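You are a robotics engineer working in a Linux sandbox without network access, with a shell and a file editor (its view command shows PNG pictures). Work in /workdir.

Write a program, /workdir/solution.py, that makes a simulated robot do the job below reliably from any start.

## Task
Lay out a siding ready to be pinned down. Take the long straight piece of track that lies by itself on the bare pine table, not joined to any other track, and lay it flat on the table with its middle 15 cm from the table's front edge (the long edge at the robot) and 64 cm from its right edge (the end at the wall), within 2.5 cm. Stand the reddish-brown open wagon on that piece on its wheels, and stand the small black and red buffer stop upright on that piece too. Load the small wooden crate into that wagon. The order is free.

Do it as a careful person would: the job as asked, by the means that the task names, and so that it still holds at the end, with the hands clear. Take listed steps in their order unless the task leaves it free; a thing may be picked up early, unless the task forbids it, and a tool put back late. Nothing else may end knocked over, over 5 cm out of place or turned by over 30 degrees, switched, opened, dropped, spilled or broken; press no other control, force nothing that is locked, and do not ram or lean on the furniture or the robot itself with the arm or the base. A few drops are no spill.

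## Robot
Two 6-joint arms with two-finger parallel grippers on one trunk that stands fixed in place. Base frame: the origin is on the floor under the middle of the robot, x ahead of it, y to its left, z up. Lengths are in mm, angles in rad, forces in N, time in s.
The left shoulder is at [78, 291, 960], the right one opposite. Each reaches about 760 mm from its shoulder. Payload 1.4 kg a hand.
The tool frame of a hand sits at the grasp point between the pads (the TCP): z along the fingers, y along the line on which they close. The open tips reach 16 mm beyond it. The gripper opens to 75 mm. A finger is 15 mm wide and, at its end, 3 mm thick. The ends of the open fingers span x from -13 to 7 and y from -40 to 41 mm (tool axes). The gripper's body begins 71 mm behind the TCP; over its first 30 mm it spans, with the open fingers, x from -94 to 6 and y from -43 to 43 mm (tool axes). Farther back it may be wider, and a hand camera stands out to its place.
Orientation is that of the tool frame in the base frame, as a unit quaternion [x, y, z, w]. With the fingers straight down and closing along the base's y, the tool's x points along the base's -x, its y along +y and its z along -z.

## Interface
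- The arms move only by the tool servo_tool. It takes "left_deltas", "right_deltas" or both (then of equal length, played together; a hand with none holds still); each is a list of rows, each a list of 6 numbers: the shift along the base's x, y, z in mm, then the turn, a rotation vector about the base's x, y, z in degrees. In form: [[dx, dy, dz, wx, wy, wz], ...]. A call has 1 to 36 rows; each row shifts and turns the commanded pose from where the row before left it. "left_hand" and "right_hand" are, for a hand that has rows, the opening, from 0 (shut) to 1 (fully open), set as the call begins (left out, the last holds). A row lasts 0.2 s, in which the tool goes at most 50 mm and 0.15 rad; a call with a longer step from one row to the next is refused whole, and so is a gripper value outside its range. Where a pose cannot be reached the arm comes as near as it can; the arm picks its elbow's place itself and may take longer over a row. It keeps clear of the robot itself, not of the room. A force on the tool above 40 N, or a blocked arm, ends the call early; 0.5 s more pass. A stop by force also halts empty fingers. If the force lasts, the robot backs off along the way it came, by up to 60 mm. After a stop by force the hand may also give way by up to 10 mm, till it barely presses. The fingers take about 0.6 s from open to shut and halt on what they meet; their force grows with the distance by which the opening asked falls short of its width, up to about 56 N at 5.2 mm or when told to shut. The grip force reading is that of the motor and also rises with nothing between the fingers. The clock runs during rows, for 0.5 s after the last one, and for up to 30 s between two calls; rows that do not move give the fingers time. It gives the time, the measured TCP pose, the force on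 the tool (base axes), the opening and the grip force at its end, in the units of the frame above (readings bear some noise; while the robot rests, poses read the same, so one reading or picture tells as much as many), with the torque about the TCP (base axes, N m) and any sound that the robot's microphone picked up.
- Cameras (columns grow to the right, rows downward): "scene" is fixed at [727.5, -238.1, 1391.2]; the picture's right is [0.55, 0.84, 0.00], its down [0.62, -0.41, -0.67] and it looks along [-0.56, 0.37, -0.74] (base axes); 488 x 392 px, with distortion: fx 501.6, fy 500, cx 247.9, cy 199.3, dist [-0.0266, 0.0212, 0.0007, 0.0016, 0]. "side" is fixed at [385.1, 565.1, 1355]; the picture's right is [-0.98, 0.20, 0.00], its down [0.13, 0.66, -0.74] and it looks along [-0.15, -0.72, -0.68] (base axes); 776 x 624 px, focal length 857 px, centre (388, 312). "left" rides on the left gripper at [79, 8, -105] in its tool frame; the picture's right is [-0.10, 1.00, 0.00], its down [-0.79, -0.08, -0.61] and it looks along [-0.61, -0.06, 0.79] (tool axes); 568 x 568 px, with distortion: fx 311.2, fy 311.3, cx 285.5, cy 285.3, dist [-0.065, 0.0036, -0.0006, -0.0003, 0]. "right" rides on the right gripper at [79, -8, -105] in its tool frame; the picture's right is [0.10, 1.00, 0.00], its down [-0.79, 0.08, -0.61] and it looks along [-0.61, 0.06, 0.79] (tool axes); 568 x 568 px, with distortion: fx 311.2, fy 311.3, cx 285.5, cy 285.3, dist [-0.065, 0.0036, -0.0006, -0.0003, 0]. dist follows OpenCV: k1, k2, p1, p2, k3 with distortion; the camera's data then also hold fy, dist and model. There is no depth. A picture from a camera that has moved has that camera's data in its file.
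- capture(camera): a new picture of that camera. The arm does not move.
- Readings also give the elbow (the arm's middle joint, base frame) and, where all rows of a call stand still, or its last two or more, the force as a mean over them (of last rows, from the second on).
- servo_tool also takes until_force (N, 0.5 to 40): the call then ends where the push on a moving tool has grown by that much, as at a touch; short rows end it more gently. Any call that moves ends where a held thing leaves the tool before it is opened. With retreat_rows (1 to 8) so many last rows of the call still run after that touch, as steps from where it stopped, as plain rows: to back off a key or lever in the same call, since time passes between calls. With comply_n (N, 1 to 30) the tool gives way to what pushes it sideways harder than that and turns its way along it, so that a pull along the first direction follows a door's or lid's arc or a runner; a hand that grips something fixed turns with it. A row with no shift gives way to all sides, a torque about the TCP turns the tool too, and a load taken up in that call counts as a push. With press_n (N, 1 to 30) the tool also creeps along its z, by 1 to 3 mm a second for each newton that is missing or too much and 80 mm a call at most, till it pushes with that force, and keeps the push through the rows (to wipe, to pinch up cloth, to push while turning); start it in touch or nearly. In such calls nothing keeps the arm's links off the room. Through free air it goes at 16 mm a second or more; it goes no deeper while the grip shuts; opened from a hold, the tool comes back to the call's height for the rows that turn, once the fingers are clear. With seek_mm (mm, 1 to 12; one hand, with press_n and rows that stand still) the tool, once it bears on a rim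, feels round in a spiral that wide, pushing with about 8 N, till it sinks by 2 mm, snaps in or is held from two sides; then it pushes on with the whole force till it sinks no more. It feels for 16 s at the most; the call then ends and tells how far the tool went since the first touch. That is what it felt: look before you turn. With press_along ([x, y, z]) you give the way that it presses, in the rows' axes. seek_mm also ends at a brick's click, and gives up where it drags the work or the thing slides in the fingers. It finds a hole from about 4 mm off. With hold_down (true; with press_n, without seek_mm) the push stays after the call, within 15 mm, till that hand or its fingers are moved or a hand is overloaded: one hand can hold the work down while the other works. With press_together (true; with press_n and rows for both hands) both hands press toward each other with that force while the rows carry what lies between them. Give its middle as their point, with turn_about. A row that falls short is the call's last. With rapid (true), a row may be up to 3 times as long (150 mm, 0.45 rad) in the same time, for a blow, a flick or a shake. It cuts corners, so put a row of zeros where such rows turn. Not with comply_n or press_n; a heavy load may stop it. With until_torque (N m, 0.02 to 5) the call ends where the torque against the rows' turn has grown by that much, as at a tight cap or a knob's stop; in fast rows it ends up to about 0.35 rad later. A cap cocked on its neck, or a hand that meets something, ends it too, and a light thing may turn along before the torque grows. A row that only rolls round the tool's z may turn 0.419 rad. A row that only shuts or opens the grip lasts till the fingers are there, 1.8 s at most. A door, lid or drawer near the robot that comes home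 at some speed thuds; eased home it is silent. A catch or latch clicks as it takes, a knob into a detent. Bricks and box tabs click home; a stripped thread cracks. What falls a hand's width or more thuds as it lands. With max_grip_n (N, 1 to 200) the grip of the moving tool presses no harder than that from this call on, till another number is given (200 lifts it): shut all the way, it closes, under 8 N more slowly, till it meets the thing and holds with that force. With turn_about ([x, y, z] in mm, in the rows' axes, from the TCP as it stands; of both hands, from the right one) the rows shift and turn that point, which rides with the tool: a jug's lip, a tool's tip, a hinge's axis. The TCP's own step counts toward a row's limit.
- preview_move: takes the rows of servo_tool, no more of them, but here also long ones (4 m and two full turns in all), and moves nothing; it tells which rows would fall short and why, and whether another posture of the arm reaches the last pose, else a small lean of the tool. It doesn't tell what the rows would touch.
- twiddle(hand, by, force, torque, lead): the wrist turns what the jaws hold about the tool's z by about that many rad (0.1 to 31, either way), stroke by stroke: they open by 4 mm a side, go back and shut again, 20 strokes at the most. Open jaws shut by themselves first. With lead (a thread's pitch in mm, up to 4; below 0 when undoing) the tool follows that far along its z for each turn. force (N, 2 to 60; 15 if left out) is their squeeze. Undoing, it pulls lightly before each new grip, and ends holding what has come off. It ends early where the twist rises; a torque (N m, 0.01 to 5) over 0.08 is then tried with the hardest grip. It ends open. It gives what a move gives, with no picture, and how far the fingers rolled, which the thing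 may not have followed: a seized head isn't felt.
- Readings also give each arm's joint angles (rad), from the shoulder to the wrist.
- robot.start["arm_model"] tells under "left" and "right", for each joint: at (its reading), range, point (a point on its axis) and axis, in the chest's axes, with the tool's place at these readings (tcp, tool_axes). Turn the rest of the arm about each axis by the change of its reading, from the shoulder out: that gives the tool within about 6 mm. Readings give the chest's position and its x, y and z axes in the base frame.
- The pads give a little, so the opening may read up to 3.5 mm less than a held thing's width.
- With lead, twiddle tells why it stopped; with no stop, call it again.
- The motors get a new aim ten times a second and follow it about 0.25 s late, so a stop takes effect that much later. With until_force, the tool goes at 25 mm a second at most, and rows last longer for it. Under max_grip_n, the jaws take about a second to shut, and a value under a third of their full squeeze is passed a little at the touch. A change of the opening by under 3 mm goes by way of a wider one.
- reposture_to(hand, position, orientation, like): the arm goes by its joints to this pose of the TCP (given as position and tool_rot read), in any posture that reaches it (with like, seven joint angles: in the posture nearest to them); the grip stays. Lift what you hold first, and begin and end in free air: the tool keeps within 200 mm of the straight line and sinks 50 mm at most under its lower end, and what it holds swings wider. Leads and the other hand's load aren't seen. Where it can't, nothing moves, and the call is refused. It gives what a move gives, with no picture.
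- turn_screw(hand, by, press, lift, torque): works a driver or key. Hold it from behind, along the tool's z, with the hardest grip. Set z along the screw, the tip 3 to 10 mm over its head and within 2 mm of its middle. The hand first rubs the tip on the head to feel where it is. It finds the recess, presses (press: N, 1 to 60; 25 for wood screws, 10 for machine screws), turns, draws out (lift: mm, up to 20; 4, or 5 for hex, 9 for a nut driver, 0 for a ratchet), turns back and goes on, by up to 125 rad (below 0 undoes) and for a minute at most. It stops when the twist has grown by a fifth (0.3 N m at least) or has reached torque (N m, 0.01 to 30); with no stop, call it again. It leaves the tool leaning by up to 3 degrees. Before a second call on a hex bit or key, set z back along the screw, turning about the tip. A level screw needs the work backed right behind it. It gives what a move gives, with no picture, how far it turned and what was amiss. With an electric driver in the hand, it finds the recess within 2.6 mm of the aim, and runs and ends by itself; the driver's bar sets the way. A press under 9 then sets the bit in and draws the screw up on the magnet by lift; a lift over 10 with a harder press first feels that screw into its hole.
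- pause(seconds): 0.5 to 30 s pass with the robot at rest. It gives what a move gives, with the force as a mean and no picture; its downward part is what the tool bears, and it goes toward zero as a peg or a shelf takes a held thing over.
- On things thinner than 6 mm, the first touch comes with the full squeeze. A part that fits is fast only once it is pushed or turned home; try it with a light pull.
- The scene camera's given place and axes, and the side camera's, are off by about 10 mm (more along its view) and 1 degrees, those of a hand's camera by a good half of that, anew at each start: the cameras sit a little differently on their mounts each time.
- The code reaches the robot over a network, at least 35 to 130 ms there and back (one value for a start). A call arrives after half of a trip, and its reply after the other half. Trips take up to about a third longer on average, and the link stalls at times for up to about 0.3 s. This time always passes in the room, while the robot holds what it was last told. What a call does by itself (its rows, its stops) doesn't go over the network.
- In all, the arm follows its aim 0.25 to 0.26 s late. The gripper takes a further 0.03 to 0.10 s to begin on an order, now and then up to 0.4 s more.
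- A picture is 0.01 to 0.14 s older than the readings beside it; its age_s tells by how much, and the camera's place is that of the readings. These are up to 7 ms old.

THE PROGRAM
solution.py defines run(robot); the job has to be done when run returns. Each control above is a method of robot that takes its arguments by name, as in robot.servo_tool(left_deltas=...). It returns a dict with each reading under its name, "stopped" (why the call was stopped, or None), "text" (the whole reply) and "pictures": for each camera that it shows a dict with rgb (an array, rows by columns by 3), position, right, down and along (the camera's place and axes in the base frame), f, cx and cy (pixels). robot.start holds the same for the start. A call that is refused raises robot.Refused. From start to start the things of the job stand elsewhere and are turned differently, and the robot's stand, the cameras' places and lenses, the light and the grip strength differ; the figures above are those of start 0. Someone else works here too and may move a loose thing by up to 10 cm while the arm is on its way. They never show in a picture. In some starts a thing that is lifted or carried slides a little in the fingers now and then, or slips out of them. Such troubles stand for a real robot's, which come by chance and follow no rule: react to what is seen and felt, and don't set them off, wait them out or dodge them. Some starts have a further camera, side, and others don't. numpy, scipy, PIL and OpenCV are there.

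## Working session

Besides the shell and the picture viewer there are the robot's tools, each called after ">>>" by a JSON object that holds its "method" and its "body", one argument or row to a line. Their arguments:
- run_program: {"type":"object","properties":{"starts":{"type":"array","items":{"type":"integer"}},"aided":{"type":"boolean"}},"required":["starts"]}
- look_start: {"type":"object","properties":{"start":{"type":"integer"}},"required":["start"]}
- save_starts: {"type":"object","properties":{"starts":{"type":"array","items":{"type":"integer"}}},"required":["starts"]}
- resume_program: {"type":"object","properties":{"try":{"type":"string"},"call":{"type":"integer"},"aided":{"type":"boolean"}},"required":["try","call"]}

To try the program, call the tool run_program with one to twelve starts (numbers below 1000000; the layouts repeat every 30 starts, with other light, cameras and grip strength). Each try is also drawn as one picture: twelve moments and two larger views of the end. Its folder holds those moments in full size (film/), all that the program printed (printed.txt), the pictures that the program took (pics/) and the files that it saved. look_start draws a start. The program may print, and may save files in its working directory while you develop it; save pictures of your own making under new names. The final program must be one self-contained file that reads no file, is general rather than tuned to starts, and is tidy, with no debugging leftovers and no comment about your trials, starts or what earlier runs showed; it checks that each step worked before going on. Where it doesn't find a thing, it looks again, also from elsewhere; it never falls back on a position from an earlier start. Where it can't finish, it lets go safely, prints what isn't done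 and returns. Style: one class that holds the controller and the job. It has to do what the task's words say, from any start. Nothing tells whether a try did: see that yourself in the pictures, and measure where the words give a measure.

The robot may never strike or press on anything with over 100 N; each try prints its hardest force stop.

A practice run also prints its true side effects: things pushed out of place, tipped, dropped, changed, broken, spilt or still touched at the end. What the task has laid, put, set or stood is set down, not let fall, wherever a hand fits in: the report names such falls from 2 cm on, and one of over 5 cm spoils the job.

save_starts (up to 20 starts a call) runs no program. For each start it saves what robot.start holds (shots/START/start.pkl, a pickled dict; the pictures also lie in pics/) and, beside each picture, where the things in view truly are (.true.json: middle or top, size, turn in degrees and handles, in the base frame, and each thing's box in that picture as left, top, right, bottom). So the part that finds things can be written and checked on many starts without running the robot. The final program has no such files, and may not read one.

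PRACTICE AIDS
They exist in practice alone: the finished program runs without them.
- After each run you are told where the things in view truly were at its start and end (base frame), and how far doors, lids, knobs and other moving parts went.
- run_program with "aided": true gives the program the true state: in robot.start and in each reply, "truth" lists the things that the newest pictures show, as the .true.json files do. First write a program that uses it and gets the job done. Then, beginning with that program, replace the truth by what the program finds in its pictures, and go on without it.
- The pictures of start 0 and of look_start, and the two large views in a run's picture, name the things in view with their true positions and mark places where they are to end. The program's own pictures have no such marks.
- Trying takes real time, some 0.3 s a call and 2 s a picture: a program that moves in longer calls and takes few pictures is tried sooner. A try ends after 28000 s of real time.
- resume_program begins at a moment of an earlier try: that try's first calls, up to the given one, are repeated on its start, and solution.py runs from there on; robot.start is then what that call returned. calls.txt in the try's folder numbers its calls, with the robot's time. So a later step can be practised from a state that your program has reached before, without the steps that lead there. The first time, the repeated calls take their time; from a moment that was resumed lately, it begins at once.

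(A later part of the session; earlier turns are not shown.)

View /workdir/runs/034_start323/film.png

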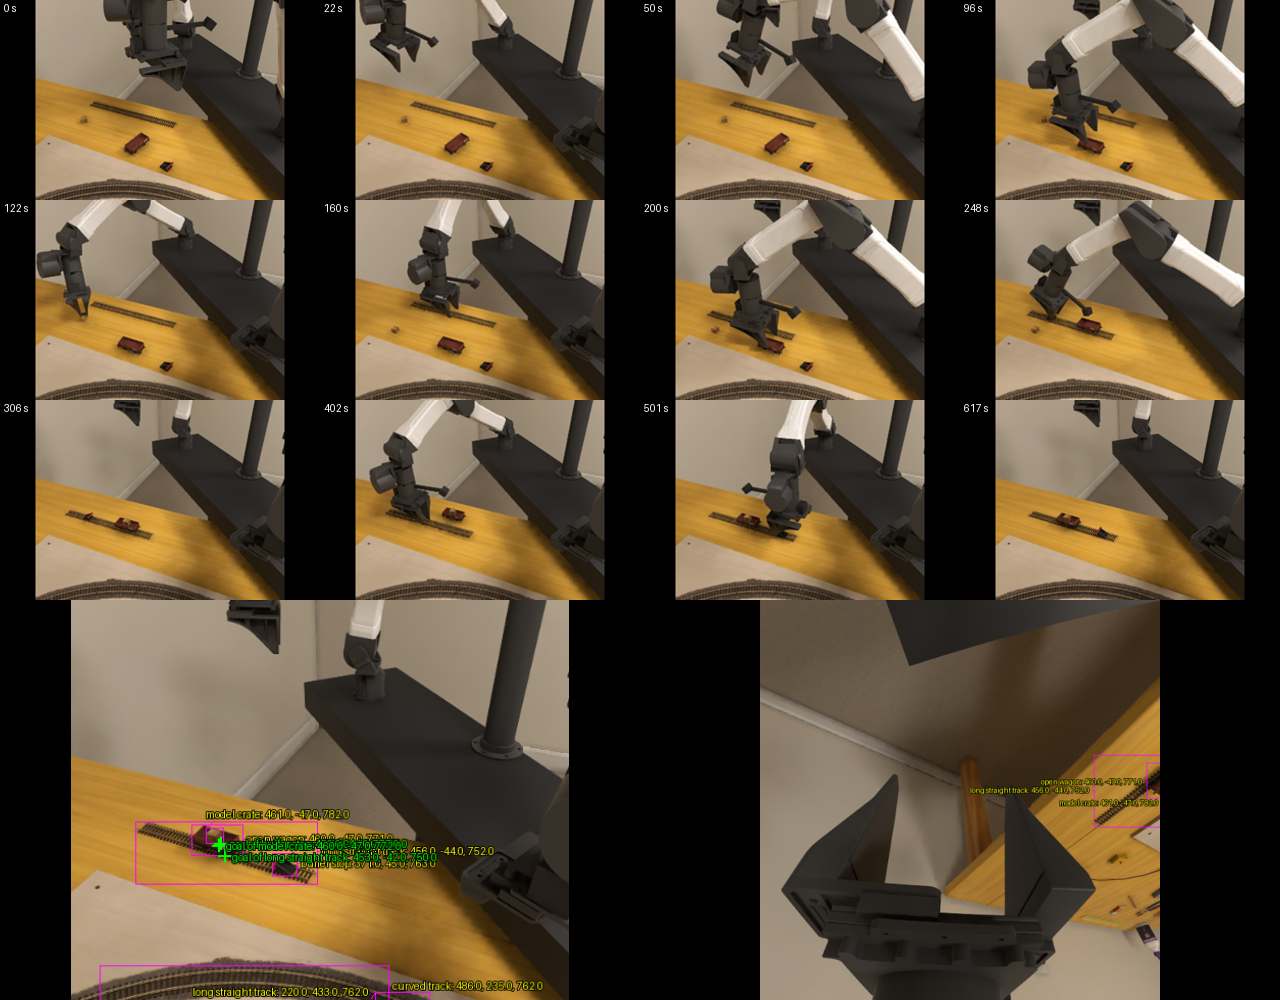

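View /workdir/runs/034_start314/film.png

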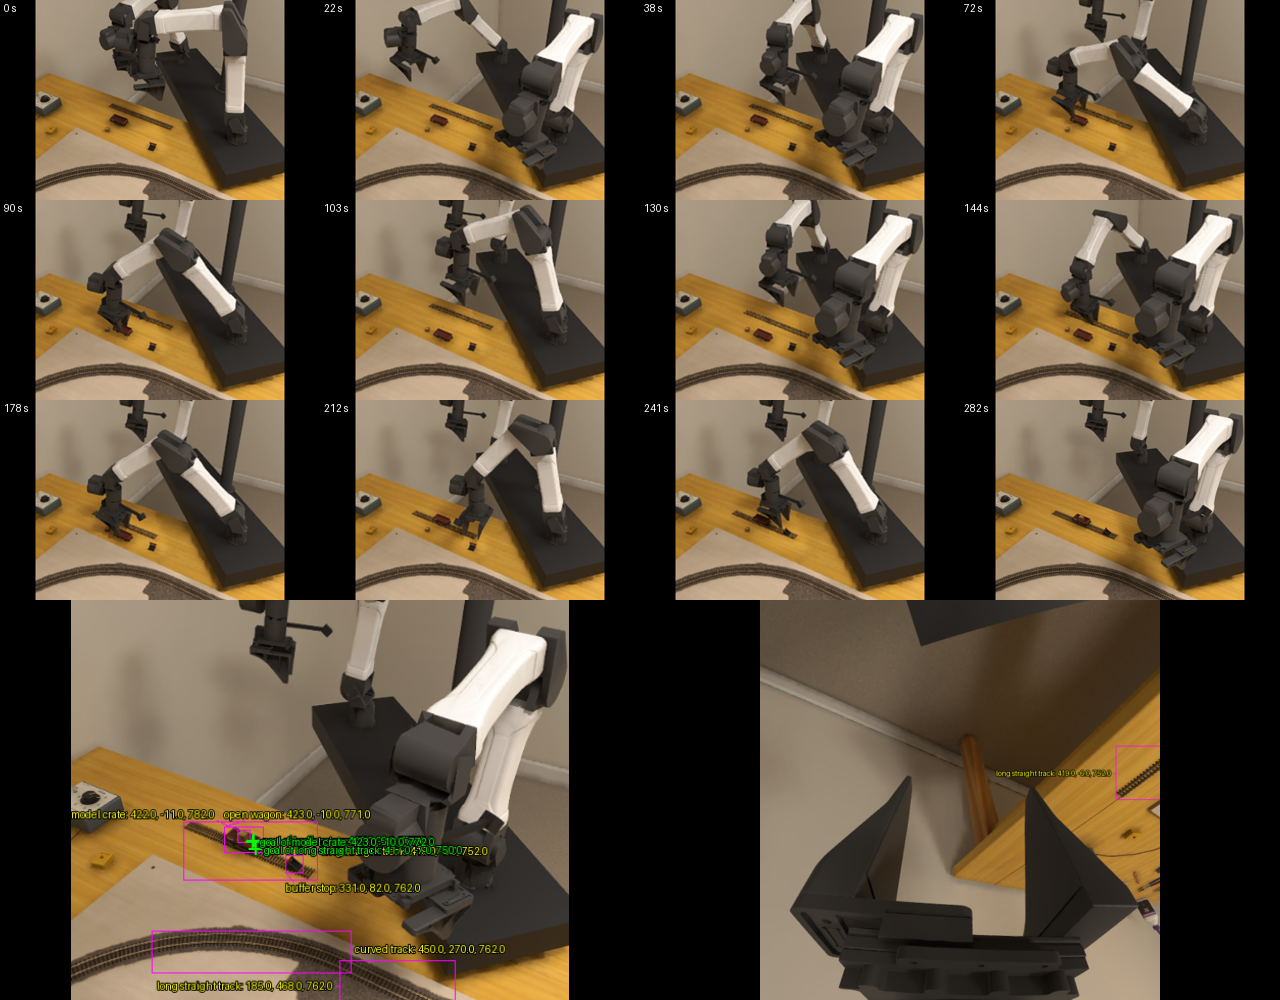

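```bash
cd /workdir; sed -n 1,3p runs/034_start323/calls.txt | cut -c1-300; grep -n "def " solution.py | sed -n '48,140p'
```

```text
1 5.1 s servo_tool
2 8.5 s servo_tool
3 8.6 s capture
526:        def residuals():
541:    def calibrate(self, arm, views):
570:    def top_view(self, view, image, xs, ys, z=0.0):
576:    def evidence(self, view, thing, xs, ys):
578:        def square(width):
600:    def in_sight(self, view, points):
606:    def bare(self, points, margin):
611:    def match(self, view, thing, pose, reach, turns):
646:    def hunt(self, view, thing):
676:    def follow(self, view, thing, pose):
684:    def follow_track(self, view, pose):
702:    def loaded(self, thing):
705:    def wood_in_wagon(self, view):
714:    def spot(self, view, thing):
739:    def spot_all(self, view):
744:    def look(self, arm):
778:    def front_edge_in(self, view):
797:    def strongest(self, views, kind, axis, xs, ys, sign=1, z=0.0):
809:    def fit_table(self, views, radii, things=(), edges=()):
828:    def chart(self, views):
858:    def survey(self):
881:    def views_from(self, *posts):
888:    def look_over(self, wanted):
906:    def servo(self, arm, rows, **options):
918:    def open_to(self, arm, gap, **options):
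922:    def route(self, arm, joints, goal, pace):
940:    def move(self, arm, *goals, pace=28.0):
966:    def miss(self, arm, goal):
971:    def settle(self, arm, goal, tolerance, pace=8.0):
977:    def raised(self, arm, height):
982:    def park(self, arm):
987:    def travel(self, arm, goal):
998:    def effort(self, arm, hands, rise=45.0):
1015:    def room(self, points, *ignored):
1022:    def opening(self, hands, thing, bearer):
1033:    def plan(self, thing, places):
1076:    def target(place):
1079:    def places_for(self, thing):
1081:        def place(on, x, y, z, yaw, cost):
1095:    def from_path(self, points):
1103:    def places_aside(self, thing):
1121:    def where(self, thing):
1126:    def choose(self, thing, aside):
1138:    def approach(self, thing, aside):
1158:    def grasp(self, thing, plan):
1190:    def let_go(self, arm):
1196:    def holding_at(self, arm, target, height):
1200:    def bring(self, arm, target):
1218:    def set_down(self, arm, place, aside):
1253:    def release(self, arm, bearer=None):
1265:    def transfer(self, thing, aside=False):
1281:    def pull_out(self, thing):
1283:        def hand(x, aside, height):
1304:    def recover(self):
1314:    def leave(self, arm):
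1323:    def attempt(self, action, *arguments):
1334:    def stands(self, thing, strict=False):
1346:    def track_laid(self):
1349:    def undone(self):
1353:    def in_the_way(self):
1357:    def hinders(self, other, thing):
1366:    def step(self):
1395:    def run(self):
1412:def run(robot):
```

```bash
cd /workdir; sed -n '488,568p;676,904p;1323,1413p' solution.py
```

```text
        """Where the hand or other things hide a body's edges, or could be taken for them."""
        if body not in self.marks and body not in self.things:
            return np.zeros_like(view.hidden)
        mask = (view.gripper if body.held else view.hidden).copy()
        for thing in self.things:
            above = body is self.track and thing.size[2] + thing.pose[2] > body.pose[2] + 6
            disturbs = body is self.stop if body.held else body in self.marks or above
            if lies(thing) and disturbs:
                self.paint(view, mask, thing, 4)
        return mask

    def measure(self, view, bodies, radius):
        """The edges of these bodies in a picture, as (view, body, points, pixels, normals)."""
        self.aim_view(view)
        result = []
        for body in bodies:
            to_camera, edges = self.to_camera(view, body), list(body.lines)
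            if body is self.front and view.eye[1] < 0:
                down = [0, 0, TOP_THICKNESS]
                edges = [(a - down, b - down, kind) for a, b, kind in edges if radius > 7]
            if body is self.track and view.eye[2] < HIGH_EYE:
                edges = edges[:2]
            if not body.lines:
                edges = [(corners[i], corners[j], kind) for corners, kind in body.parts
                         for i, j in outline(view, to_camera, corners)]
            hidden = self.disturbed(view, body)
            found = [probe(view, to_camera, a, b, kind, radius,
                           hidden * (not body.held or kind != "red")) for a, b, kind in edges]
            found = [edge for edge in found if edge and len(edge[0]) > 10 * (body in self.marks)]
            if found:
                result.append((view, body, *map(np.concatenate, zip(*found))))
        return result

    def fit(self, work, blocks, radii, edges=()):
        """Adjust the blocks till the bodies lie on their edges. Work is a list of (view, bodies).

        The edges are sought anew within each radius; edges that are given are fitted first.
        """
        def residuals():
            for view, _ in work:
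                self.aim_view(view)
            return np.concatenate([np.zeros(0)] + [
                ((project(view, carry(self.to_camera(view, body), points)) - pixels) * normals).sum(1)
                for view, body, points, pixels, normals in edges])

        if edges:
            adjust(blocks, residuals, 100)
        for radius in radii:
            edges = [edge for view, bodies in work for edge in self.measure(view, bodies, radius)]
            adjust(blocks, residuals, max(0.5, radius / 5))
        errors = np.split(np.abs(residuals()), np.cumsum([len(edge[2]) for edge in edges]))
        return [(edge[1], int((error < 1).sum())) for edge, error in zip(edges, errors)]

    def calibrate(self, arm, views):
        """Find how the camera sits on its mount from the fingertips. Tells whether they were found."""
        view, tips = views[0], []
        for side in (-1, 1):
            corners = finger(FINGER_TIP, view.gap, side)
            lines = [(corners[i], corners[j], "dark")
                     for i, j in outline(view, view.from_hand, corners) if min(i, j) < 4]
            tips.append(make_body("finger", lines))
            tips[-1].held = True
        a, b = (np.array([line[k] for tip in tips for line in tip.lines]) for k in (0, 1))
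        points = np.concatenate([a + share * (b - a) for share in np.linspace(0.05, 0.95, 8)])
        along = np.tile(project(view, carry(view.from_hand, b))
                        - project(view, carry(view.from_hand, a)), (8, 1))
        normal = along[:, ::-1] * [2, -2] / np.linalg.norm(along, axis=1)[:, None]
        dark = sum(np.clip(each.edges["dark"], -0.6, 0) for each in views) / len(views)
        shifts, scores = np.mgrid[-26:27, -17:18, -17:18].reshape(3, 53, -1)[::-1].transpose(1, 2, 0), []
        for layer in shifts:
            pixels = project(view, carry(view.from_hand, points) + layer[:, None])
            contrast = np.clip(sample(dark, pixels - normal) - sample(dark, pixels + normal), -0.1, 0.25)
            scores.append(contrast.mean(1) - 2e-5 * (layer ** 2).sum(1))
        arm.mount_error[:3] = arm.mount[:3, :3] @ shifts.reshape(-1, 3)[np.argmax(scores)]
        support = self.fit([(each, tips) for each in views],
                           [(arm.mount_error, 0, np.array([4, 4, 4, 0.5, 0.5, 0.5]))], (3, 2, 2))
        for each in views:
            self.mask_hand(each)
        return min(sum(count for body, count in support if body is tip) for tip in tips) > 40

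    # ------------------------------------------------------------ finding things
    def follow(self, view, thing, pose):
        """The match of a thing near a pose, at the height of what bears it there."""
        pose = pose.copy()
        if thing is self.track:
            return self.follow_track(view, pose)
        pose[2] = RAIL_HEIGHT * (lies(self.track) and distance(pose[None, :3], self.track)[0] < 1)
        return self.match(view, thing, pose, 22, np.arange(-12, 13, 6 if thing is self.crate else 3))

    def follow_track(self, view, pose):
        """The match of the track near a pose. A turn or lengthwise shift counts only if enough shows."""
        familiar = self.track.known or self.track.placed
        hit = self.match(view, self.track, pose, 24, np.arange(-3, 3.1, 0.75))
        if familiar and hit.shown < 0.5:
            hit = self.match(view, self.track, pose, 24, [0])
        last = self.track.pose if familiar else pose
        axes = frame(last)[:2, :2]
        if view.eye[2] > MIDDLE_EYE:
            slid = self.match(view, self.track, hit.pose, 110, [0])
            doubt = 10 if view.eye[2] > HIGH_EYE else 25 if slid.sure > hit.sure + 0.02 else 40
            if slid.shown > 0.85 and abs((slid.pose - last)[:2] @ axes[:, 0]) > doubt:
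                return slid
        along, across = (hit.pose - last)[:2] @ axes
        if familiar and abs(across) < 8 and abs(along) < 40:
            hit.pose[:2] -= along * axes[:, 0]
        return hit

    def loaded(self, thing):
        return thing is self.crate and lies(thing) and thing.pose[2] > BED_HEIGHT - 1

    def wood_in_wagon(self, view):
        """Whether the crate shows through the wagon's open top; None if that is not in view."""
        grid = np.dstack([*np.mgrid[-30:31, -11:12], np.full((61, 23), self.wagon.size[2])])
        pixels = project(view, carry(self.to_camera(view, self.wagon), grid))
        shown = sample(view.hidden, pixels, 1) == 0
        wood = sample(view.classes["tan"], pixels) * shown
        wood = cv2.blur(wood, (11, 11), borderType=cv2.BORDER_CONSTANT).max()
        return True if wood > 0.7 else False if shown.mean() > 0.9 and wood < 0.3 else None

    def spot(self, view, thing):
        """Look for a thing in a picture, first where it was. Tells whether it was seen."""
        if thing.known and distance(view.eye[None] * [1, 1, 0], thing)[0] > max(200, 2.2 * view.eye[2]):
            return False
        if thing is self.crate and (self.loaded(thing) or not thing.known):
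            wood = self.wood_in_wagon(view) if self.wagon in view.seen else None
            if wood:
                thing.pose[:], thing.known = self.wagon.pose + [0, 0, BED_HEIGHT, 0, 0, 0], True
            if wood is not False and thing.known:
                return bool(wood)
            thing.known = False
        expected = thing.known or (thing.placed and thing is not self.crate)
        near = self.follow(view, thing, thing.pose) if expected else None
        enough = {self.wagon: 0.25, self.crate: 0.35}.get(thing, 0.45)
        hit = near if near and near.sure > enough and near.shown > 0.22 else None
        if (not hit or hit.sure < 0.6) and not (thing.known and near.shown < 0.22):
            far = self.hunt(view, thing)
            if far and far.sure > (hit.sure + 0.15 if hit else 0.6 if thing.known else 0.5):
                hit = far
        if hit:
            thing.pose[:], thing.known = hit.pose, True
        elif near and near.shown > 0.75 and near.sure < enough - 0.15:
            thing.known = False
        return bool(hit)

    def spot_all(self, view):
        for thing in self.things:
            if not thing.held and self.spot(view, thing):
                view.seen.append(thing)

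    def look(self, arm):
        """Take a picture; update where the hand, its load and all things in view are."""
        view, reckoned = self.take(arm), self.hand(arm)[0, 3]
        same = 0 if arm.looked_from is None else np.exp(-np.abs(arm.joints - arm.looked_from).max() / 20)
        blocks = [(view.slack, same * arm.slack, READING_DRIFT * (1 - 0.75 * same)),
                  (arm.offset, arm.offset.copy(), READING_DRIFT * 0.4 * (1 - same))]
        marks = [mark for mark in self.marks if mark.known]
        if arm.load and arm.load is not self.crate:
            roll = abs(arm.load.grasped[3])
            slide = np.array([4, 0.7 + roll / 6, 3, 1 + roll / 2, 5, 1])
            self.fit([(view, [arm.load])], [(arm.load.pose, arm.load.grasped, slide)], (14, 6, 3, 3))
            self.mask_hand(view)
        self.fit([(view, marks)], blocks, (36 - 20 * same, 10, 4))
        before = {thing: thing.pose.copy() for thing in self.things if thing.known}
        self.spot_all(view)
        sharp = [thing for thing in view.seen if not self.loaded(thing)]
        if lies(self.track) and view.eye[2] < HIGH_EYE:
            sharp += [self.track] * (self.track not in sharp)
            aside = (self.track.pose, self.track.pose.copy(), np.array([0, 3, 0, 0, 0, 0.2]))
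            self.fit([(view, [self.track])], [aside], (9, 4))
        blocks += [(thing.pose, thing.pose.copy(), np.array([0.3, 3, 0, 0, 0, 1] if thing is self.track
                                                            else [6, 3, 0, 0, 0, 6])) for thing in sharp]
        view.support = self.fit([(view, marks + sharp)], blocks, (5, 3, 3))
        for thing in sharp:
            faint = dict(view.support).get(thing, 0) < (12 if thing is self.track else 5)
            if faint and thing in before and np.abs(thing.pose - before[thing])[:2].max() < 10:
                thing.pose[:] = before[thing]
        arm.slack, arm.looked_from = view.slack.copy(), arm.joints
        if arm.load is self.track:  # lengthwise, the readings tell a short move better than a low view
            arm.slack[:3] += (reckoned - self.hand(arm)[0, 3]) * self.table_frame()[:3, 0]
        return view

    # ------------------------------------------------------------ finding the table

    def front_edge_in(self, view):
        """The line behind which the pine begins, as (strength, turn, distance) in the base frame."""
        self.table[:] = 0
        self.aim_view(view)
        xs, ys = np.arange(0, 900, 4.0), np.arange(-600, 600, 4.0)
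        pine, valid = self.top_view(view, view.classes["pine"], xs, ys)
        pine = cv2.GaussianBlur(cv2.morphologyEx(pine, cv2.MORPH_CLOSE, np.ones((13, 13))), (0, 0), 1.5)
        valid = grow((~valid).astype(np.uint8), 5) == 0
        points = np.dstack(np.meshgrid(xs, ys))[valid]
        slope = np.dstack(np.gradient(pine)[::-1])[valid]
        lines = []
        for angle in np.arange(-170, -9, 1.0):
            normal = turn(2, angle)[:2, 1]
            bins = ((points @ normal + 1200) / 4).astype(int)
            rise = np.convolve(np.bincount(bins, slope @ normal, 600), [1, 2, 1], "same")
            score = rise - 0.03 * np.cumsum(np.bincount(bins, pine[valid] > 0.8, 600))
            lines.append((score.max(), angle, score.argmax() * 4 - 1198))
        return max(lines)

    def strongest(self, views, kind, axis, xs, ys, sign=1, z=0.0):
        """Where along one table axis the pictures show the clearest straight edge across it."""
        votes = 0
        for view in views:
            image, valid = self.top_view(view, view.edges[kind], xs, ys, z)
            valid = grow((~valid).astype(np.uint8), 4) == 0
            before, after = np.roll(image, 3, 1 - axis), np.roll(image, -3, 1 - axis)
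            step = image - np.maximum(before, after) if kind == "seam" else sign * (after - before)
            votes = votes + (ramp(step, EDGE_CONTRAST[kind], 4 * EDGE_CONTRAST[kind]) * valid).sum(axis)
        votes = np.convolve(votes[4:-4], np.hanning(9) / 4, "same")
        return (xs, ys)[axis][4 + votes.argmax()], votes.max()

    def fit_table(self, views, radii, things=(), edges=()):
        """Fit the table's lines and the errors of the readings to all these pictures at once."""
        marks = [mark for mark in self.marks if mark.known]
        blocks = [(self.table, self.table.copy(), np.array([3.0, 30.0]))]
        blocks += [(arm.offset, 0, READING_ERROR) for arm in self.arms]
        blocks += [(view.slack, 0, 1.2 * READING_DRIFT) for view in views]
        for mark in marks[1:]:
            across = 0 if mark in (self.board_end, self.right_edge) else 1
            blocks.append((mark.pose, mark.pose.copy(), 30 * np.eye(6)[across]))
        blocks += [(thing.pose, thing.pose.copy(), 8 * ON_TABLE) for thing in things]
        support = self.fit([(view, marks + [thing for thing in things if thing.known])
                            for view in views], blocks, radii, edges)
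        for view in views:
            if np.linalg.norm(view.slack[:3]) > 27:
                view.slack[:] = 0
        if self.board_end.known:
            self.board.pose[0], self.board_end.pose[1] = self.board_end.pose[0], self.board.pose[1]
        return {mark.name: sum(count for body, count in support if body is mark) for mark in marks}

    def chart(self, views):
        """Find the lines of the table one after the other; each sharpens the search for the next."""
        for body in (*self.marks, *self.things):
            body.known = body is self.front
        lines, edges = [self.front_edge_in(view) for view in views], []
        for view, (strength, *line) in zip(views, lines):
            self.table[:] = line
            if strength > 0.2 * max(lines)[0] and abs(line[0] - max(lines)[1]) < 20:
                edges += self.measure(view, [self.front], 15)
        self.table[:] = max(lines)[1:]
        self.fit_table(views, (20, 8), edges=edges)
        near = np.arange(-100, 400, 2.0)
        y, _ = self.strongest(views, "grey", 1, near, np.arange(190, 420, 3.0), 1, BOARD_HEIGHT)
        self.board.pose[:3], self.board.known = (400, y, BOARD_HEIGHT), True
        self.fit_table(views, (35, 12, 5))
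        y, votes = self.strongest(views, "seam", 1, near, np.arange(115, self.board.pose[1] - 25, 1.0))
        self.seam.pose[1], self.seam.known = y, votes > 25
        self.fit_table(views, (15, 5, 3))
        behind = np.arange(10, 150, 2.0) + self.board.pose[1]
        x, votes = self.strongest(views, "grey", 0, np.arange(200, 700, 3.0), behind, -1, BOARD_HEIGHT)
        self.board_end.pose[:3], self.board_end.known = (x, self.board.pose[1], BOARD_HEIGHT), votes > 15
        x, votes = self.strongest(views, "grey", 0, np.arange(700, 1300, 4.0), np.arange(10, 400, 3.0))
        self.right_edge.pose[0], self.right_edge.known = x, votes > 15
        self.fit_table(views, (12, 4))
        for view in views:
            view.seen = []
            self.spot_all(view)
        support = self.fit_table(views, (12, 8, 4, 3, 3), self.things)
        return min(support.get(mark.name, 0) for mark in (self.front, self.board, self.right_edge)) > 25

    def survey(self):
        """Look the table over with both hands, chart it and find the things."""
        if not self.table.any():
            first = [self.take(arm, self.robot.start["pictures"][arm.name]) for arm in self.arms]
            self.table[:] = max(self.front_edge_in(view) for view in first)[1:]
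        for rise in (0, -35, 15):
            z = 160 + rise
            views = self.views_from(
                (self.left, 110, 130, z, rise / 3, 5), (self.left, 240, 90, z, 10, 12),
                (self.right, 470, 90, z, rise / 3, 18), (self.right, 290, 110, z, 25, 8))
            self.left.offset[:] = self.right.offset[:] = 0
            sharp = [self.calibrate(self.left, views[:2]), self.calibrate(self.right, views[2:])]
            if (all(sharp) or rise > 0) and self.chart(views):
                x = self.right_edge.pose[0] - GOAL_FROM_RIGHT
                views += self.views_from(
                    (self.right, x + 150, 90, 160, 0, 16), (self.right, x + 110, 140, 150, -8, 19),
                    (self.right, x + 30, 130, 160, 8, 20), (self.right, x - 130, 120, 160, 0, 3),
                    (self.left, x - 20, 120, 165, 0, 22), (self.left, x - 140, 110, 160, 0, 3))
                if self.chart(views):
                    self.goal = np.array([self.right_edge.pose[0] - GOAL_FROM_RIGHT, GOAL_FROM_FRONT])
                    return
        raise Trouble("the edges of the table were not found")

    def views_from(self, *posts):
        views = []
        for arm, *post in posts:
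            self.travel(arm, hand_frame(*post))
            views.append(self.take(arm))
        return views

    def look_over(self, wanted):
        """Look from above, from one place after another, till all the wanted things were seen."""
        hands = [hand_frame(self.goal[0] + x, 130, 160, heading, lean) for x, heading, lean in LOOKOUTS]
        hands[3:3] = [self.from_base(275, y, TABLE_HEIGHT + 65, 0, -30) for y in (120, 240)]
        for hand in hands:
            costs = [inverse(arm, (self.table_frame() @ hand)[None], arm.home)[1][0] + 2 * arm.parked
                     for arm in self.arms]
            if min(costs) < 9:
                arm = self.arms[int(np.argmin(costs))]
                self.travel(arm, hand)
                view = self.look(arm)
                wanted = [thing for thing in wanted if thing not in view.seen]
            if not wanted:
                return
        raise Trouble("not seen anywhere: " + ", ".join(thing.name for thing in wanted))

    # ------------------------------------------------------------ moving
    def attempt(self, action, *arguments):
        """Do something; tells whether it went without trouble."""
        try:
            action(*arguments)
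        except (Trouble, self.robot.Refused, ValueError, cv2.error) as trouble:
            print("Trouble:", trouble)
            return False
        return True

    # ------------------------------------------------------------ the job

    def stands(self, thing, strict=False):
        """Whether a thing is where the job wants it. Strict is for a look from close by."""
        if thing is self.track:
            return (np.linalg.norm(thing.pose[:2] - self.goal) < (9 if strict else 18)
                    and abs(wrap(thing.pose[5], 180)) < 8)
        if thing is self.crate:
            return self.loaded(thing)
        x, y, _, _, _, yaw = relative(thing, self.track)
        if thing is self.stop:
            return abs(x) < 155 and abs(y) + 6 * abs(np.sin(np.radians(yaw))) < (3.3 if strict else 7)
        return abs(x) < 135 and abs(y) + 19 * abs(np.sin(np.radians(yaw))) < (2 if strict else 4.5)

    def track_laid(self):
        return self.track.placed and self.stands(self.track)

    def undone(self):
        return [thing for thing in self.things if not self.loaded(thing)
                and not (thing.known and thing.placed and self.stands(thing))]

    def in_the_way(self):
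        return [thing for thing in self.things[1:] if not self.loaded(thing)
                and self.from_path(carry(frame(thing.pose), footprint(thing))) < 10]

    def hinders(self, other, thing):
        """Whether a thing could be taken if another one were not there."""
        if other is thing or self.loaded(other):
            return False
        other.known = False
        plan = self.choose(thing, False)
        other.known = True
        return plan is not None

    def step(self):
        """Do the next move of the job, or see that the job is done."""
        if self.goal is None:
            self.survey()
        for thing in self.things:
            if thing.held:
                self.transfer(thing, thing is not self.track and not self.track_laid())
        missing = [thing for thing in self.things if not thing.known]
        if missing:
            self.look_over(missing)
        if not self.undone() or (not self.track_laid() and (self.track.placed or not self.in_the_way())):
            self.look_over(self.things)
        if not self.undone():
            self.done = True
            return
        stuck = self.undone()[0] is self.stop and self.stop.misses > 2
        thing = self.undone()[-1 if stuck else 0]
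        movable = self.in_the_way() if thing is self.track else []
        if not movable and self.choose(thing, False) is None:
            movable = [other for other in self.things[1:] if self.hinders(other, thing)]
        if movable:
            plans = [self.choose(other, True) for other in movable]
            thing = movable[int(np.argmin([plan.cost if plan else np.inf for plan in plans]))]
        by_plate = thing is self.stop and self.in_base(thing.pose)[0] < 250
        if by_plate and not self.choose(thing, bool(movable)):
            self.pull_out(thing)
        else:
            self.transfer(thing, bool(movable))

    def run(self):
        troubles = 0
        for _ in range(24):
            if not self.attempt(self.step):
                troubles += 1
                self.attempt(self.recover)
            if self.done or troubles > 8:
                break
        for arm in self.arms:
            self.attempt(self.leave, arm)
        if self.done:
            print("The siding is laid out.")
        else:
            faults = [f"the {thing.name} is not in its place" for thing in self.undone()]
            print("Not done:", ", ".join(faults) or "the last check")


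def run(robot):
    Siding(robot).run()
```

```bash
cd /workdir; cat dev/dbg.py; cat dev/mk.sh; awk '$2>255 && $2<345' runs/034_start323/calls.txt | tr '\n' ';'; ls runs/034_start323/pics | grep png | tr '\n' ' '
```

```text
# ================= debugging wrapper =================
import pickle, time, traceback
_NAME={'long straight track':'track','open wagon':'wagon','buffer stop':'stop','model crate':'crate'}
def _overlay(S,view,rgb):
    im=rgb.copy(); im[view.hidden>0]=im[view.hidden>0]//8*7
    S.aim_view(view)
    def seg(T,a,b,col):
        P=carry(T,a+np.linspace(0,1,60)[:,None]*(b-a)); P=P[P[:,2]>25]
        if len(P)>1: cv2.polylines(im,[np.int32(np.clip(project(view,P),-2e3,2e3)*16)],False,col,1,cv2.LINE_AA,4)
    for body in S.marks+list(S.things):
        if not body.known: continue
        T=S.to_camera(view,body); col=(0,255,255) if body in S.marks else (0,255,0) if body in view.seen else (255,0,255) if body.held else (255,255,255)
        for a,b,k in body.lines: seg(T,a,b,col)
        if body is not S.track:
            for c,k in body.parts:
                if carry(T,c)[:,2].min()>10:
                    for i,j in outline(view,T,c): seg(T,c[i],c[j],col)
    return im
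def _plain(x,memo=None):
    memo={} if memo is None else memo
    if isinstance(x,Record):
        if id(x) not in memo:
            import types; memo[id(x)]=o=types.SimpleNamespace(); o.__dict__.update({k:_plain(v,memo) for k,v in x.__dict__.items()})
        return memo[id(x)]
    if isinstance(x,(list,tuple)): return type(x)(_plain(v,memo) for v in x)
    if isinstance(x,dict): return {k:_plain(v,memo) for k,v in x.items()}
    return x
class _Rec:
    def __init__(s,r): s.r=r; s.start=r.start; s.Refused=r.Refused; s.calls=[]; s.truth={}; s.clock=0; s.note(r.start)
    def note(s,rep):
        s.clock=rep.get('clock',s.clock) or s.clock; s.fresh={}
        for t in rep.get('truth') or []:
            if t['name'] in _NAME and not (t['name'][0]=='l' and t['centre'][1]>330): s.truth[_NAME[t['name']]]=s.fresh[_NAME[t['name']]]=t
    def __getattr__(s,n):
        def f(**kw):
            rep=getattr(s.r,n)(**kw); s.note(rep); s.last=rep
            for p in (rep.get('pictures') or {}).values(): s.rgb=p['rgb']
            s.calls.append((n,kw,{'notes':[l for l in rep.get('text','').split('\n') if not l.startswith(('left_','right_','chest','clock','truth')) and 'joints allow' not in l]}|{k:({c:{a:b for a,b in p.items() if a!='rgb'} for c,p in v.items()} if k=='pictures' and v else v) for k,v in rep.items() if k!='text'}))
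            return rep
        return f
class _Dbg(Siding):
    L=[]; ST={}
    def say(s,*a): s.L.append('%3d %5.0fs '%(len(s.robot.calls),s.robot.clock)+' '.join(map(str,a)))
    def f(s,a): return ' '.join('%.1f'%x for x in a)
    def take(s,arm,picture=None):
        v=super().take(arm,picture); v.rgb=picture['rgb'] if picture else s.robot.rgb; v.no=len(s.robot.calls); return v
    def dump(s,v): cv2.imwrite('ov_%03d.jpg'%v.no,_overlay(s,v,v.rgb)[...,::-1])
    def chart(s,views):
        r=super().chart(views)
        for v in views: s.dump(v)
        s.say('chart',r,'table',s.f(s.table),'seam/board/end/right',s.f([s.seam.pose[1],s.board.pose[1],s.board.pose[0],s.right_edge.pose[0]]),[t.name[:2] for t in s.things if t.known],'off',s.f(s.left.offset),'|',s.f(s.right.offset)); return r
    def look(s,arm):
        s.ST[len(s.robot.calls)+1]=pickle.dumps(_plain(({k:x for k,x in s.__dict__.items() if k!='robot'},arm.name)))
        v=super().look(arm); s.dump(v); h=s.hand(arm); o=''
        for t in v.seen: o+=' %s(%s)'%(t.name[:2],s.f(t.pose[[0,1,5]]))
        if arm.load: o+=' HELD(%s)'%s.f(arm.load.pose-arm.load.grasped)+' at(%s)'%s.f(s.where(arm.load))
        s.say('  look',arm.name[0],'tip',s.f(h[:3,3]),o,''.join(b.name[0]+str(c) for b,c in v.support),'T',s.tr(arm.load.name if arm.load else None)); return v
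    def tr(s,only=None):
        T=s.robot.truth; o=''
        if 'track' not in T: return ''
        k=T['track']
        if not only or only=='track': o='trk(%.0f %.0f) '%((k['centre'][0]-k['centre'][1])*.7071,(k['centre'][0]+k['centre'][1])*.7071) if 'track' in s.robot.fresh else ''
        F=np.linalg.inv(shift(*k['centre'][:2],750)@turn(2,wrap(k['yaw']+45,180)-45))
        for n,t in s.robot.fresh.items():
            if only and (n[:2]==only[:2] or n=='stop' and only[0]=='b'):
                c=carry(F,np.array([t['centre']]))[0]; o+='%s rel %s yaw %.0f tilt %s'%(n,s.f(c),wrap(t['yaw']-k['yaw'],180),t['tilt'])
        return o
    def settle(s,arm,goal,tolerance,pace=8.0):
        n=len(s.robot.calls); super().settle(arm,goal,tolerance,pace); s.say('    settle x%d'%(len(s.robot.calls)-n),s.f(difference(goal,s.hand(arm))),'strain',s.f(arm.strain[:3]),'%.1f'%np.linalg.norm(arm.strain))
    def grasp(s,thing,plan):
        p=pose_of(plan.hold); s.say('grasp',thing.name,plan.arm.name,'cost %.1f'%plan.cost,'hold',s.f(p),'gap',plan.gap,'to',plan.place.on and plan.place.on.name,s.f(plan.place.pose))
        super().grasp(thing,plan); s.say('  held gap',plan.arm.gap,s.f(thing.pose))
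    def release(s,arm,bearer=None):
        s.say('  release at',s.f(s.where(arm.load)),'F',s.robot.last.get(arm.name+'_wrist_force')); super().release(arm,bearer)
    def transfer(s,thing,aside=False):
        s.say('TRANSFER',thing.name,'aside' if aside else '')
        try: super().transfer(thing,aside)
        except Trouble as e: s.say('TROUBLE',e); raise
        s.say('DONE',thing.name,'placed',thing.placed,'rel',s.f(relative(thing,s.track)),'goal',s.f(s.goal),'T',s.tr(thing.name))
    def pull_out(s,t): s.say('TRANSFER pull_out'); super().pull_out(t)
    def look_over(s,w): s.say('look_over',[t.name for t in w]); super().look_over(w)
def run(robot):
    R=_Rec(robot); S=_Dbg(R); t=time.process_time()
    try: S.run()
    except Exception: print(traceback.format_exc()[-900:])
    finally:
        open('log.txt','w').write('\n'.join(S.L)+'\n'); pickle.dump((robot.start,R.calls),open('calls.pkl','wb')); pickle.dump(S.ST,open('states.pkl','wb'))
        print('calls',len(R.calls),'pics',sum(c[0]=='capture' for c in R.calls),'clock',R.clock,'cpu %.0f'%(time.process_time()-t))
#!/bin/sh
cd /workdir/dev
if [ "$1" = clean ]; then cp sol.py ../solution.py; else cat sol.py dbg.py > ../solution.py; fi
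python3 -m py_compile ../solution.py
146 255.1 s servo_tool;147 259.1 s servo_tool;148 261.1 s servo_tool;149 263.1 s servo_tool;150 264.7 s servo_tool;151 264.7 s capture;152 266.8 s servo_tool;153 266.9 s capture;154 269.1 s servo_tool;155 269.2 s capture;156 273.2 s servo_tool;157 275.5 s servo_tool;158 276.4 s servo_tool;159 276.5 s capture;160 277.9 s servo_tool;161 278.9 s servo_tool;162 279.0 s capture;163 281.6 s servo_tool;164 282.6 s servo_tool;165 284.6 s servo_tool;166 285.6 s servo_tool;167 285.6 s capture;168 289.0 s servo_tool;169 289.1 s capture;170 290.6 s servo_tool;171 290.7 s capture;172 292.3 s servo_tool;173 293.9 s servo_tool;174 295.1 s servo_tool;175 296.4 s servo_tool;176 297.8 s servo_tool;177 297.9 s capture;178 300.5 s servo_tool;179 300.6 s capture;180 306.0 s servo_tool;181 311.6 s servo_tool;182 311.6 s capture;183 316.8 s servo_tool;184 316.8 s capture;185 320.2 s servo_tool;186 321.4 s servo_tool;187 322.4 s servo_tool;188 322.4 s capture;189 324.0 s servo_tool;190 324.1 s capture;191 326.7 s servo_tool;192 327.6 s servo_tool;193 329.4 s servo_tool;194 329.5 s capture;195 331.8 s servo_tool;196 331.9 s capture;197 334.7 s servo_tool;198 335.7 s servo_tool;199 335.7 s capture;200 337.5 s servo_tool;201 338.7 s servo_tool;202 340.9 s servo_tool;203 342.1 s servo_tool;204 342.1 s capture;000_left.png 000_right.png 000_scene.png 000_side.png 004_left.png 007_left.png 012_right.png 014_right.png 017_right.png 019_right.png 021_right.png 024_right.png 029_left.png 031_left.png 034_left.png 037_left.png 040_left.png 045_left.png 047_left.png 050_left.png 056_left.png 061_right.png 066_right.png 070_right.png 075_right.png 077_right.png 079_right.png 085_right.png 088_right.png 090_right.png 092_right.png 095_right.png 101_right.png 105_right.png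 111_right.png 114_right.png 116_right.png 123_right.png 127_left.png 133_left.png 135_left.png 139_left.png 141_left.png 144_left.png 149_left.png 152_left.png 155_left.png 158_left.png 163_left.png 165_left.png 171_left.png 174_left.png 181_left.png 183_left.png 185_left.png 190_left.png 193_left.png 198_left.png 200_left.png 203_left.png 209_left.png 211_left.png 215_right.png 217_right.png 222_right.png 224_right.png 228_right.png 230_right.png 233_right.png 239_right.png 241_right.png 243_right.png 245_right.png 249_right.png 254_right.png 259_right.png 261_right.png 263_right.png 268_right.png 271_right.png 273_right.png 275_right.png 280_right.png 283_right.png 290_right.png 292_right.png 295_right.png 301_right.png 303_right.png 307_right.png 309_right.png 313_right.png 315_right.png 318_right.png 323_right.png 326_right.png 328_right.png 330_right.png 336_right.png 338_right.png 342_right.png 346_right.png 350_right.png 356_right.png 358_right.png 365_right.png 368_right.png 371_right.png 377_right.png 379_right.png 384_right.png 389_right.png 396_right.png 398_right.png 401_right.png 403_right.png 407_right.png 409_right.png 412_right.png 417_right.png 419_right.png 425_right.png 428_right.png 432_right.png 435_right.png 437_right.png 442_right.png 445_right.png 
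```

```bash
cd /workdir; cp solution.py dev/sol_v25.py; python - <<'E'
import cv2,numpy as np
d='/workdir/runs/034_start323/pics/'
n=['111_right','116_right','123_right','181_left','183_left','185_left']
t=[cv2.putText(cv2.imread(d+k+'.png'),k,(5,20),0,0.7,(255,255,255),2) for k in n]
cv2.imwrite('m.png',np.vstack([np.hstack(t[:3]),np.hstack(t[3:])]))
E
cd dev && ./mk.sh
```

```text
(no output)
```

View /workdir/m.png

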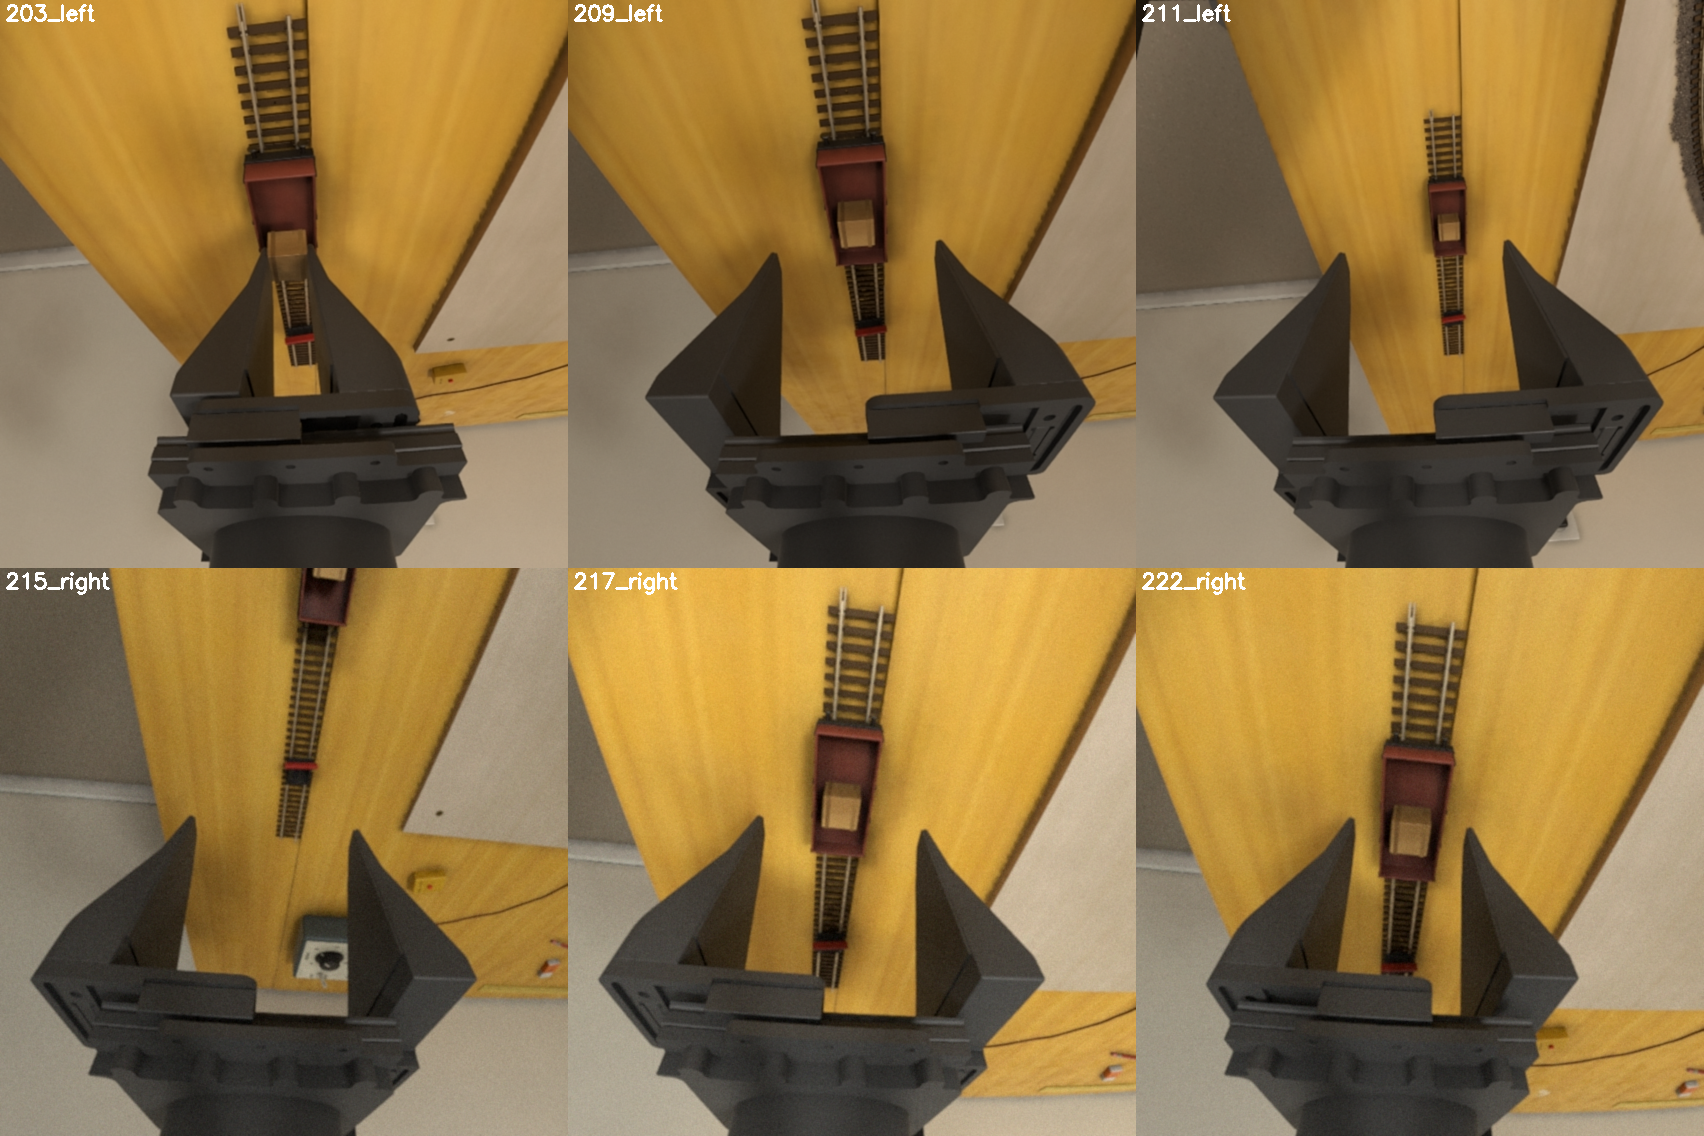

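>>> {"method": "run_program", "body": {
  "starts": [323],
  "aided": true
}}

```text
start 323: the program ran to its end; ended at 369 s after 226 calls; force stops 0; side effects: none; picture: runs/035_start323/film.png
truly, at the start (base frame, mm): long straight track middle [375.0, -78.0, 752.0], turned -45.0 degrees; open wagon middle [402.0, 88.0, 766.0], turned 29.0 degrees; buffer stop middle [351.0, 190.0, 759.0], turned -60.0 degrees; model crate middle [534.0, -99.0, 758.0], turned 85.0 degrees; brown wagon bed top [402.0, 88.0, 767.0], turned 29.0 degrees; curved track middle [486.0, 235.0, 762.0], turned -22.0 degrees; long straight track middle [220.0, 433.0, 762.0], turned -45.0 degrees
truly, at the end (base frame, mm): long straight track middle [459.0, -45.0, 752.0], turned -45.0 degrees; open wagon middle [405.0, 9.0, 771.0], turned -45.0 degrees; buffer stop middle [518.0, -106.0, 763.0], turned -46.0 degrees; model crate middle [405.0, 5.0, 782.0], turned -45.0 degrees; brown wagon bed top [405.0, 9.0, 772.0], turned -45.0 degrees; long straight track middle [220.0, 433.0, 762.0], turned -45.0 degrees; model locomotive middle [146.0, 507.0, 791.0], turned -45.0 degrees; curved track middle [486.0, 235.0, 762.0], turned -22.0 degrees; curved track middle [21.0, 701.0, 762.0], turned -67.0 degrees
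truly, parts that move: speed knob turns from 0 (shut) to 270 (open) degrees: 0 at the start, 0 to 0 on the way, 0 at the end; direction switch turns from -22 (shut) to 22 (open) degrees: -22 at the start, -22 to -22 on the way, -22 at the end; front wheels turns from 0 (shut) to 360 (open) degrees: 0.2 at the start, -20.1 to 0.2 on the way, -20.1 at the end; rear wheels turns from 0 (shut) to 360 (open) degrees: 0.6 at the start, -33.4 to 0.6 on the way, -33.4 at the end; pliers handle turns from 11 (shut) to 0 (open) degrees: 11 at the start, 11 to 11 on the way, 11 at the end
The siding is laid out.
calls 226 pics 74 clock 368.6 cpu 40
```

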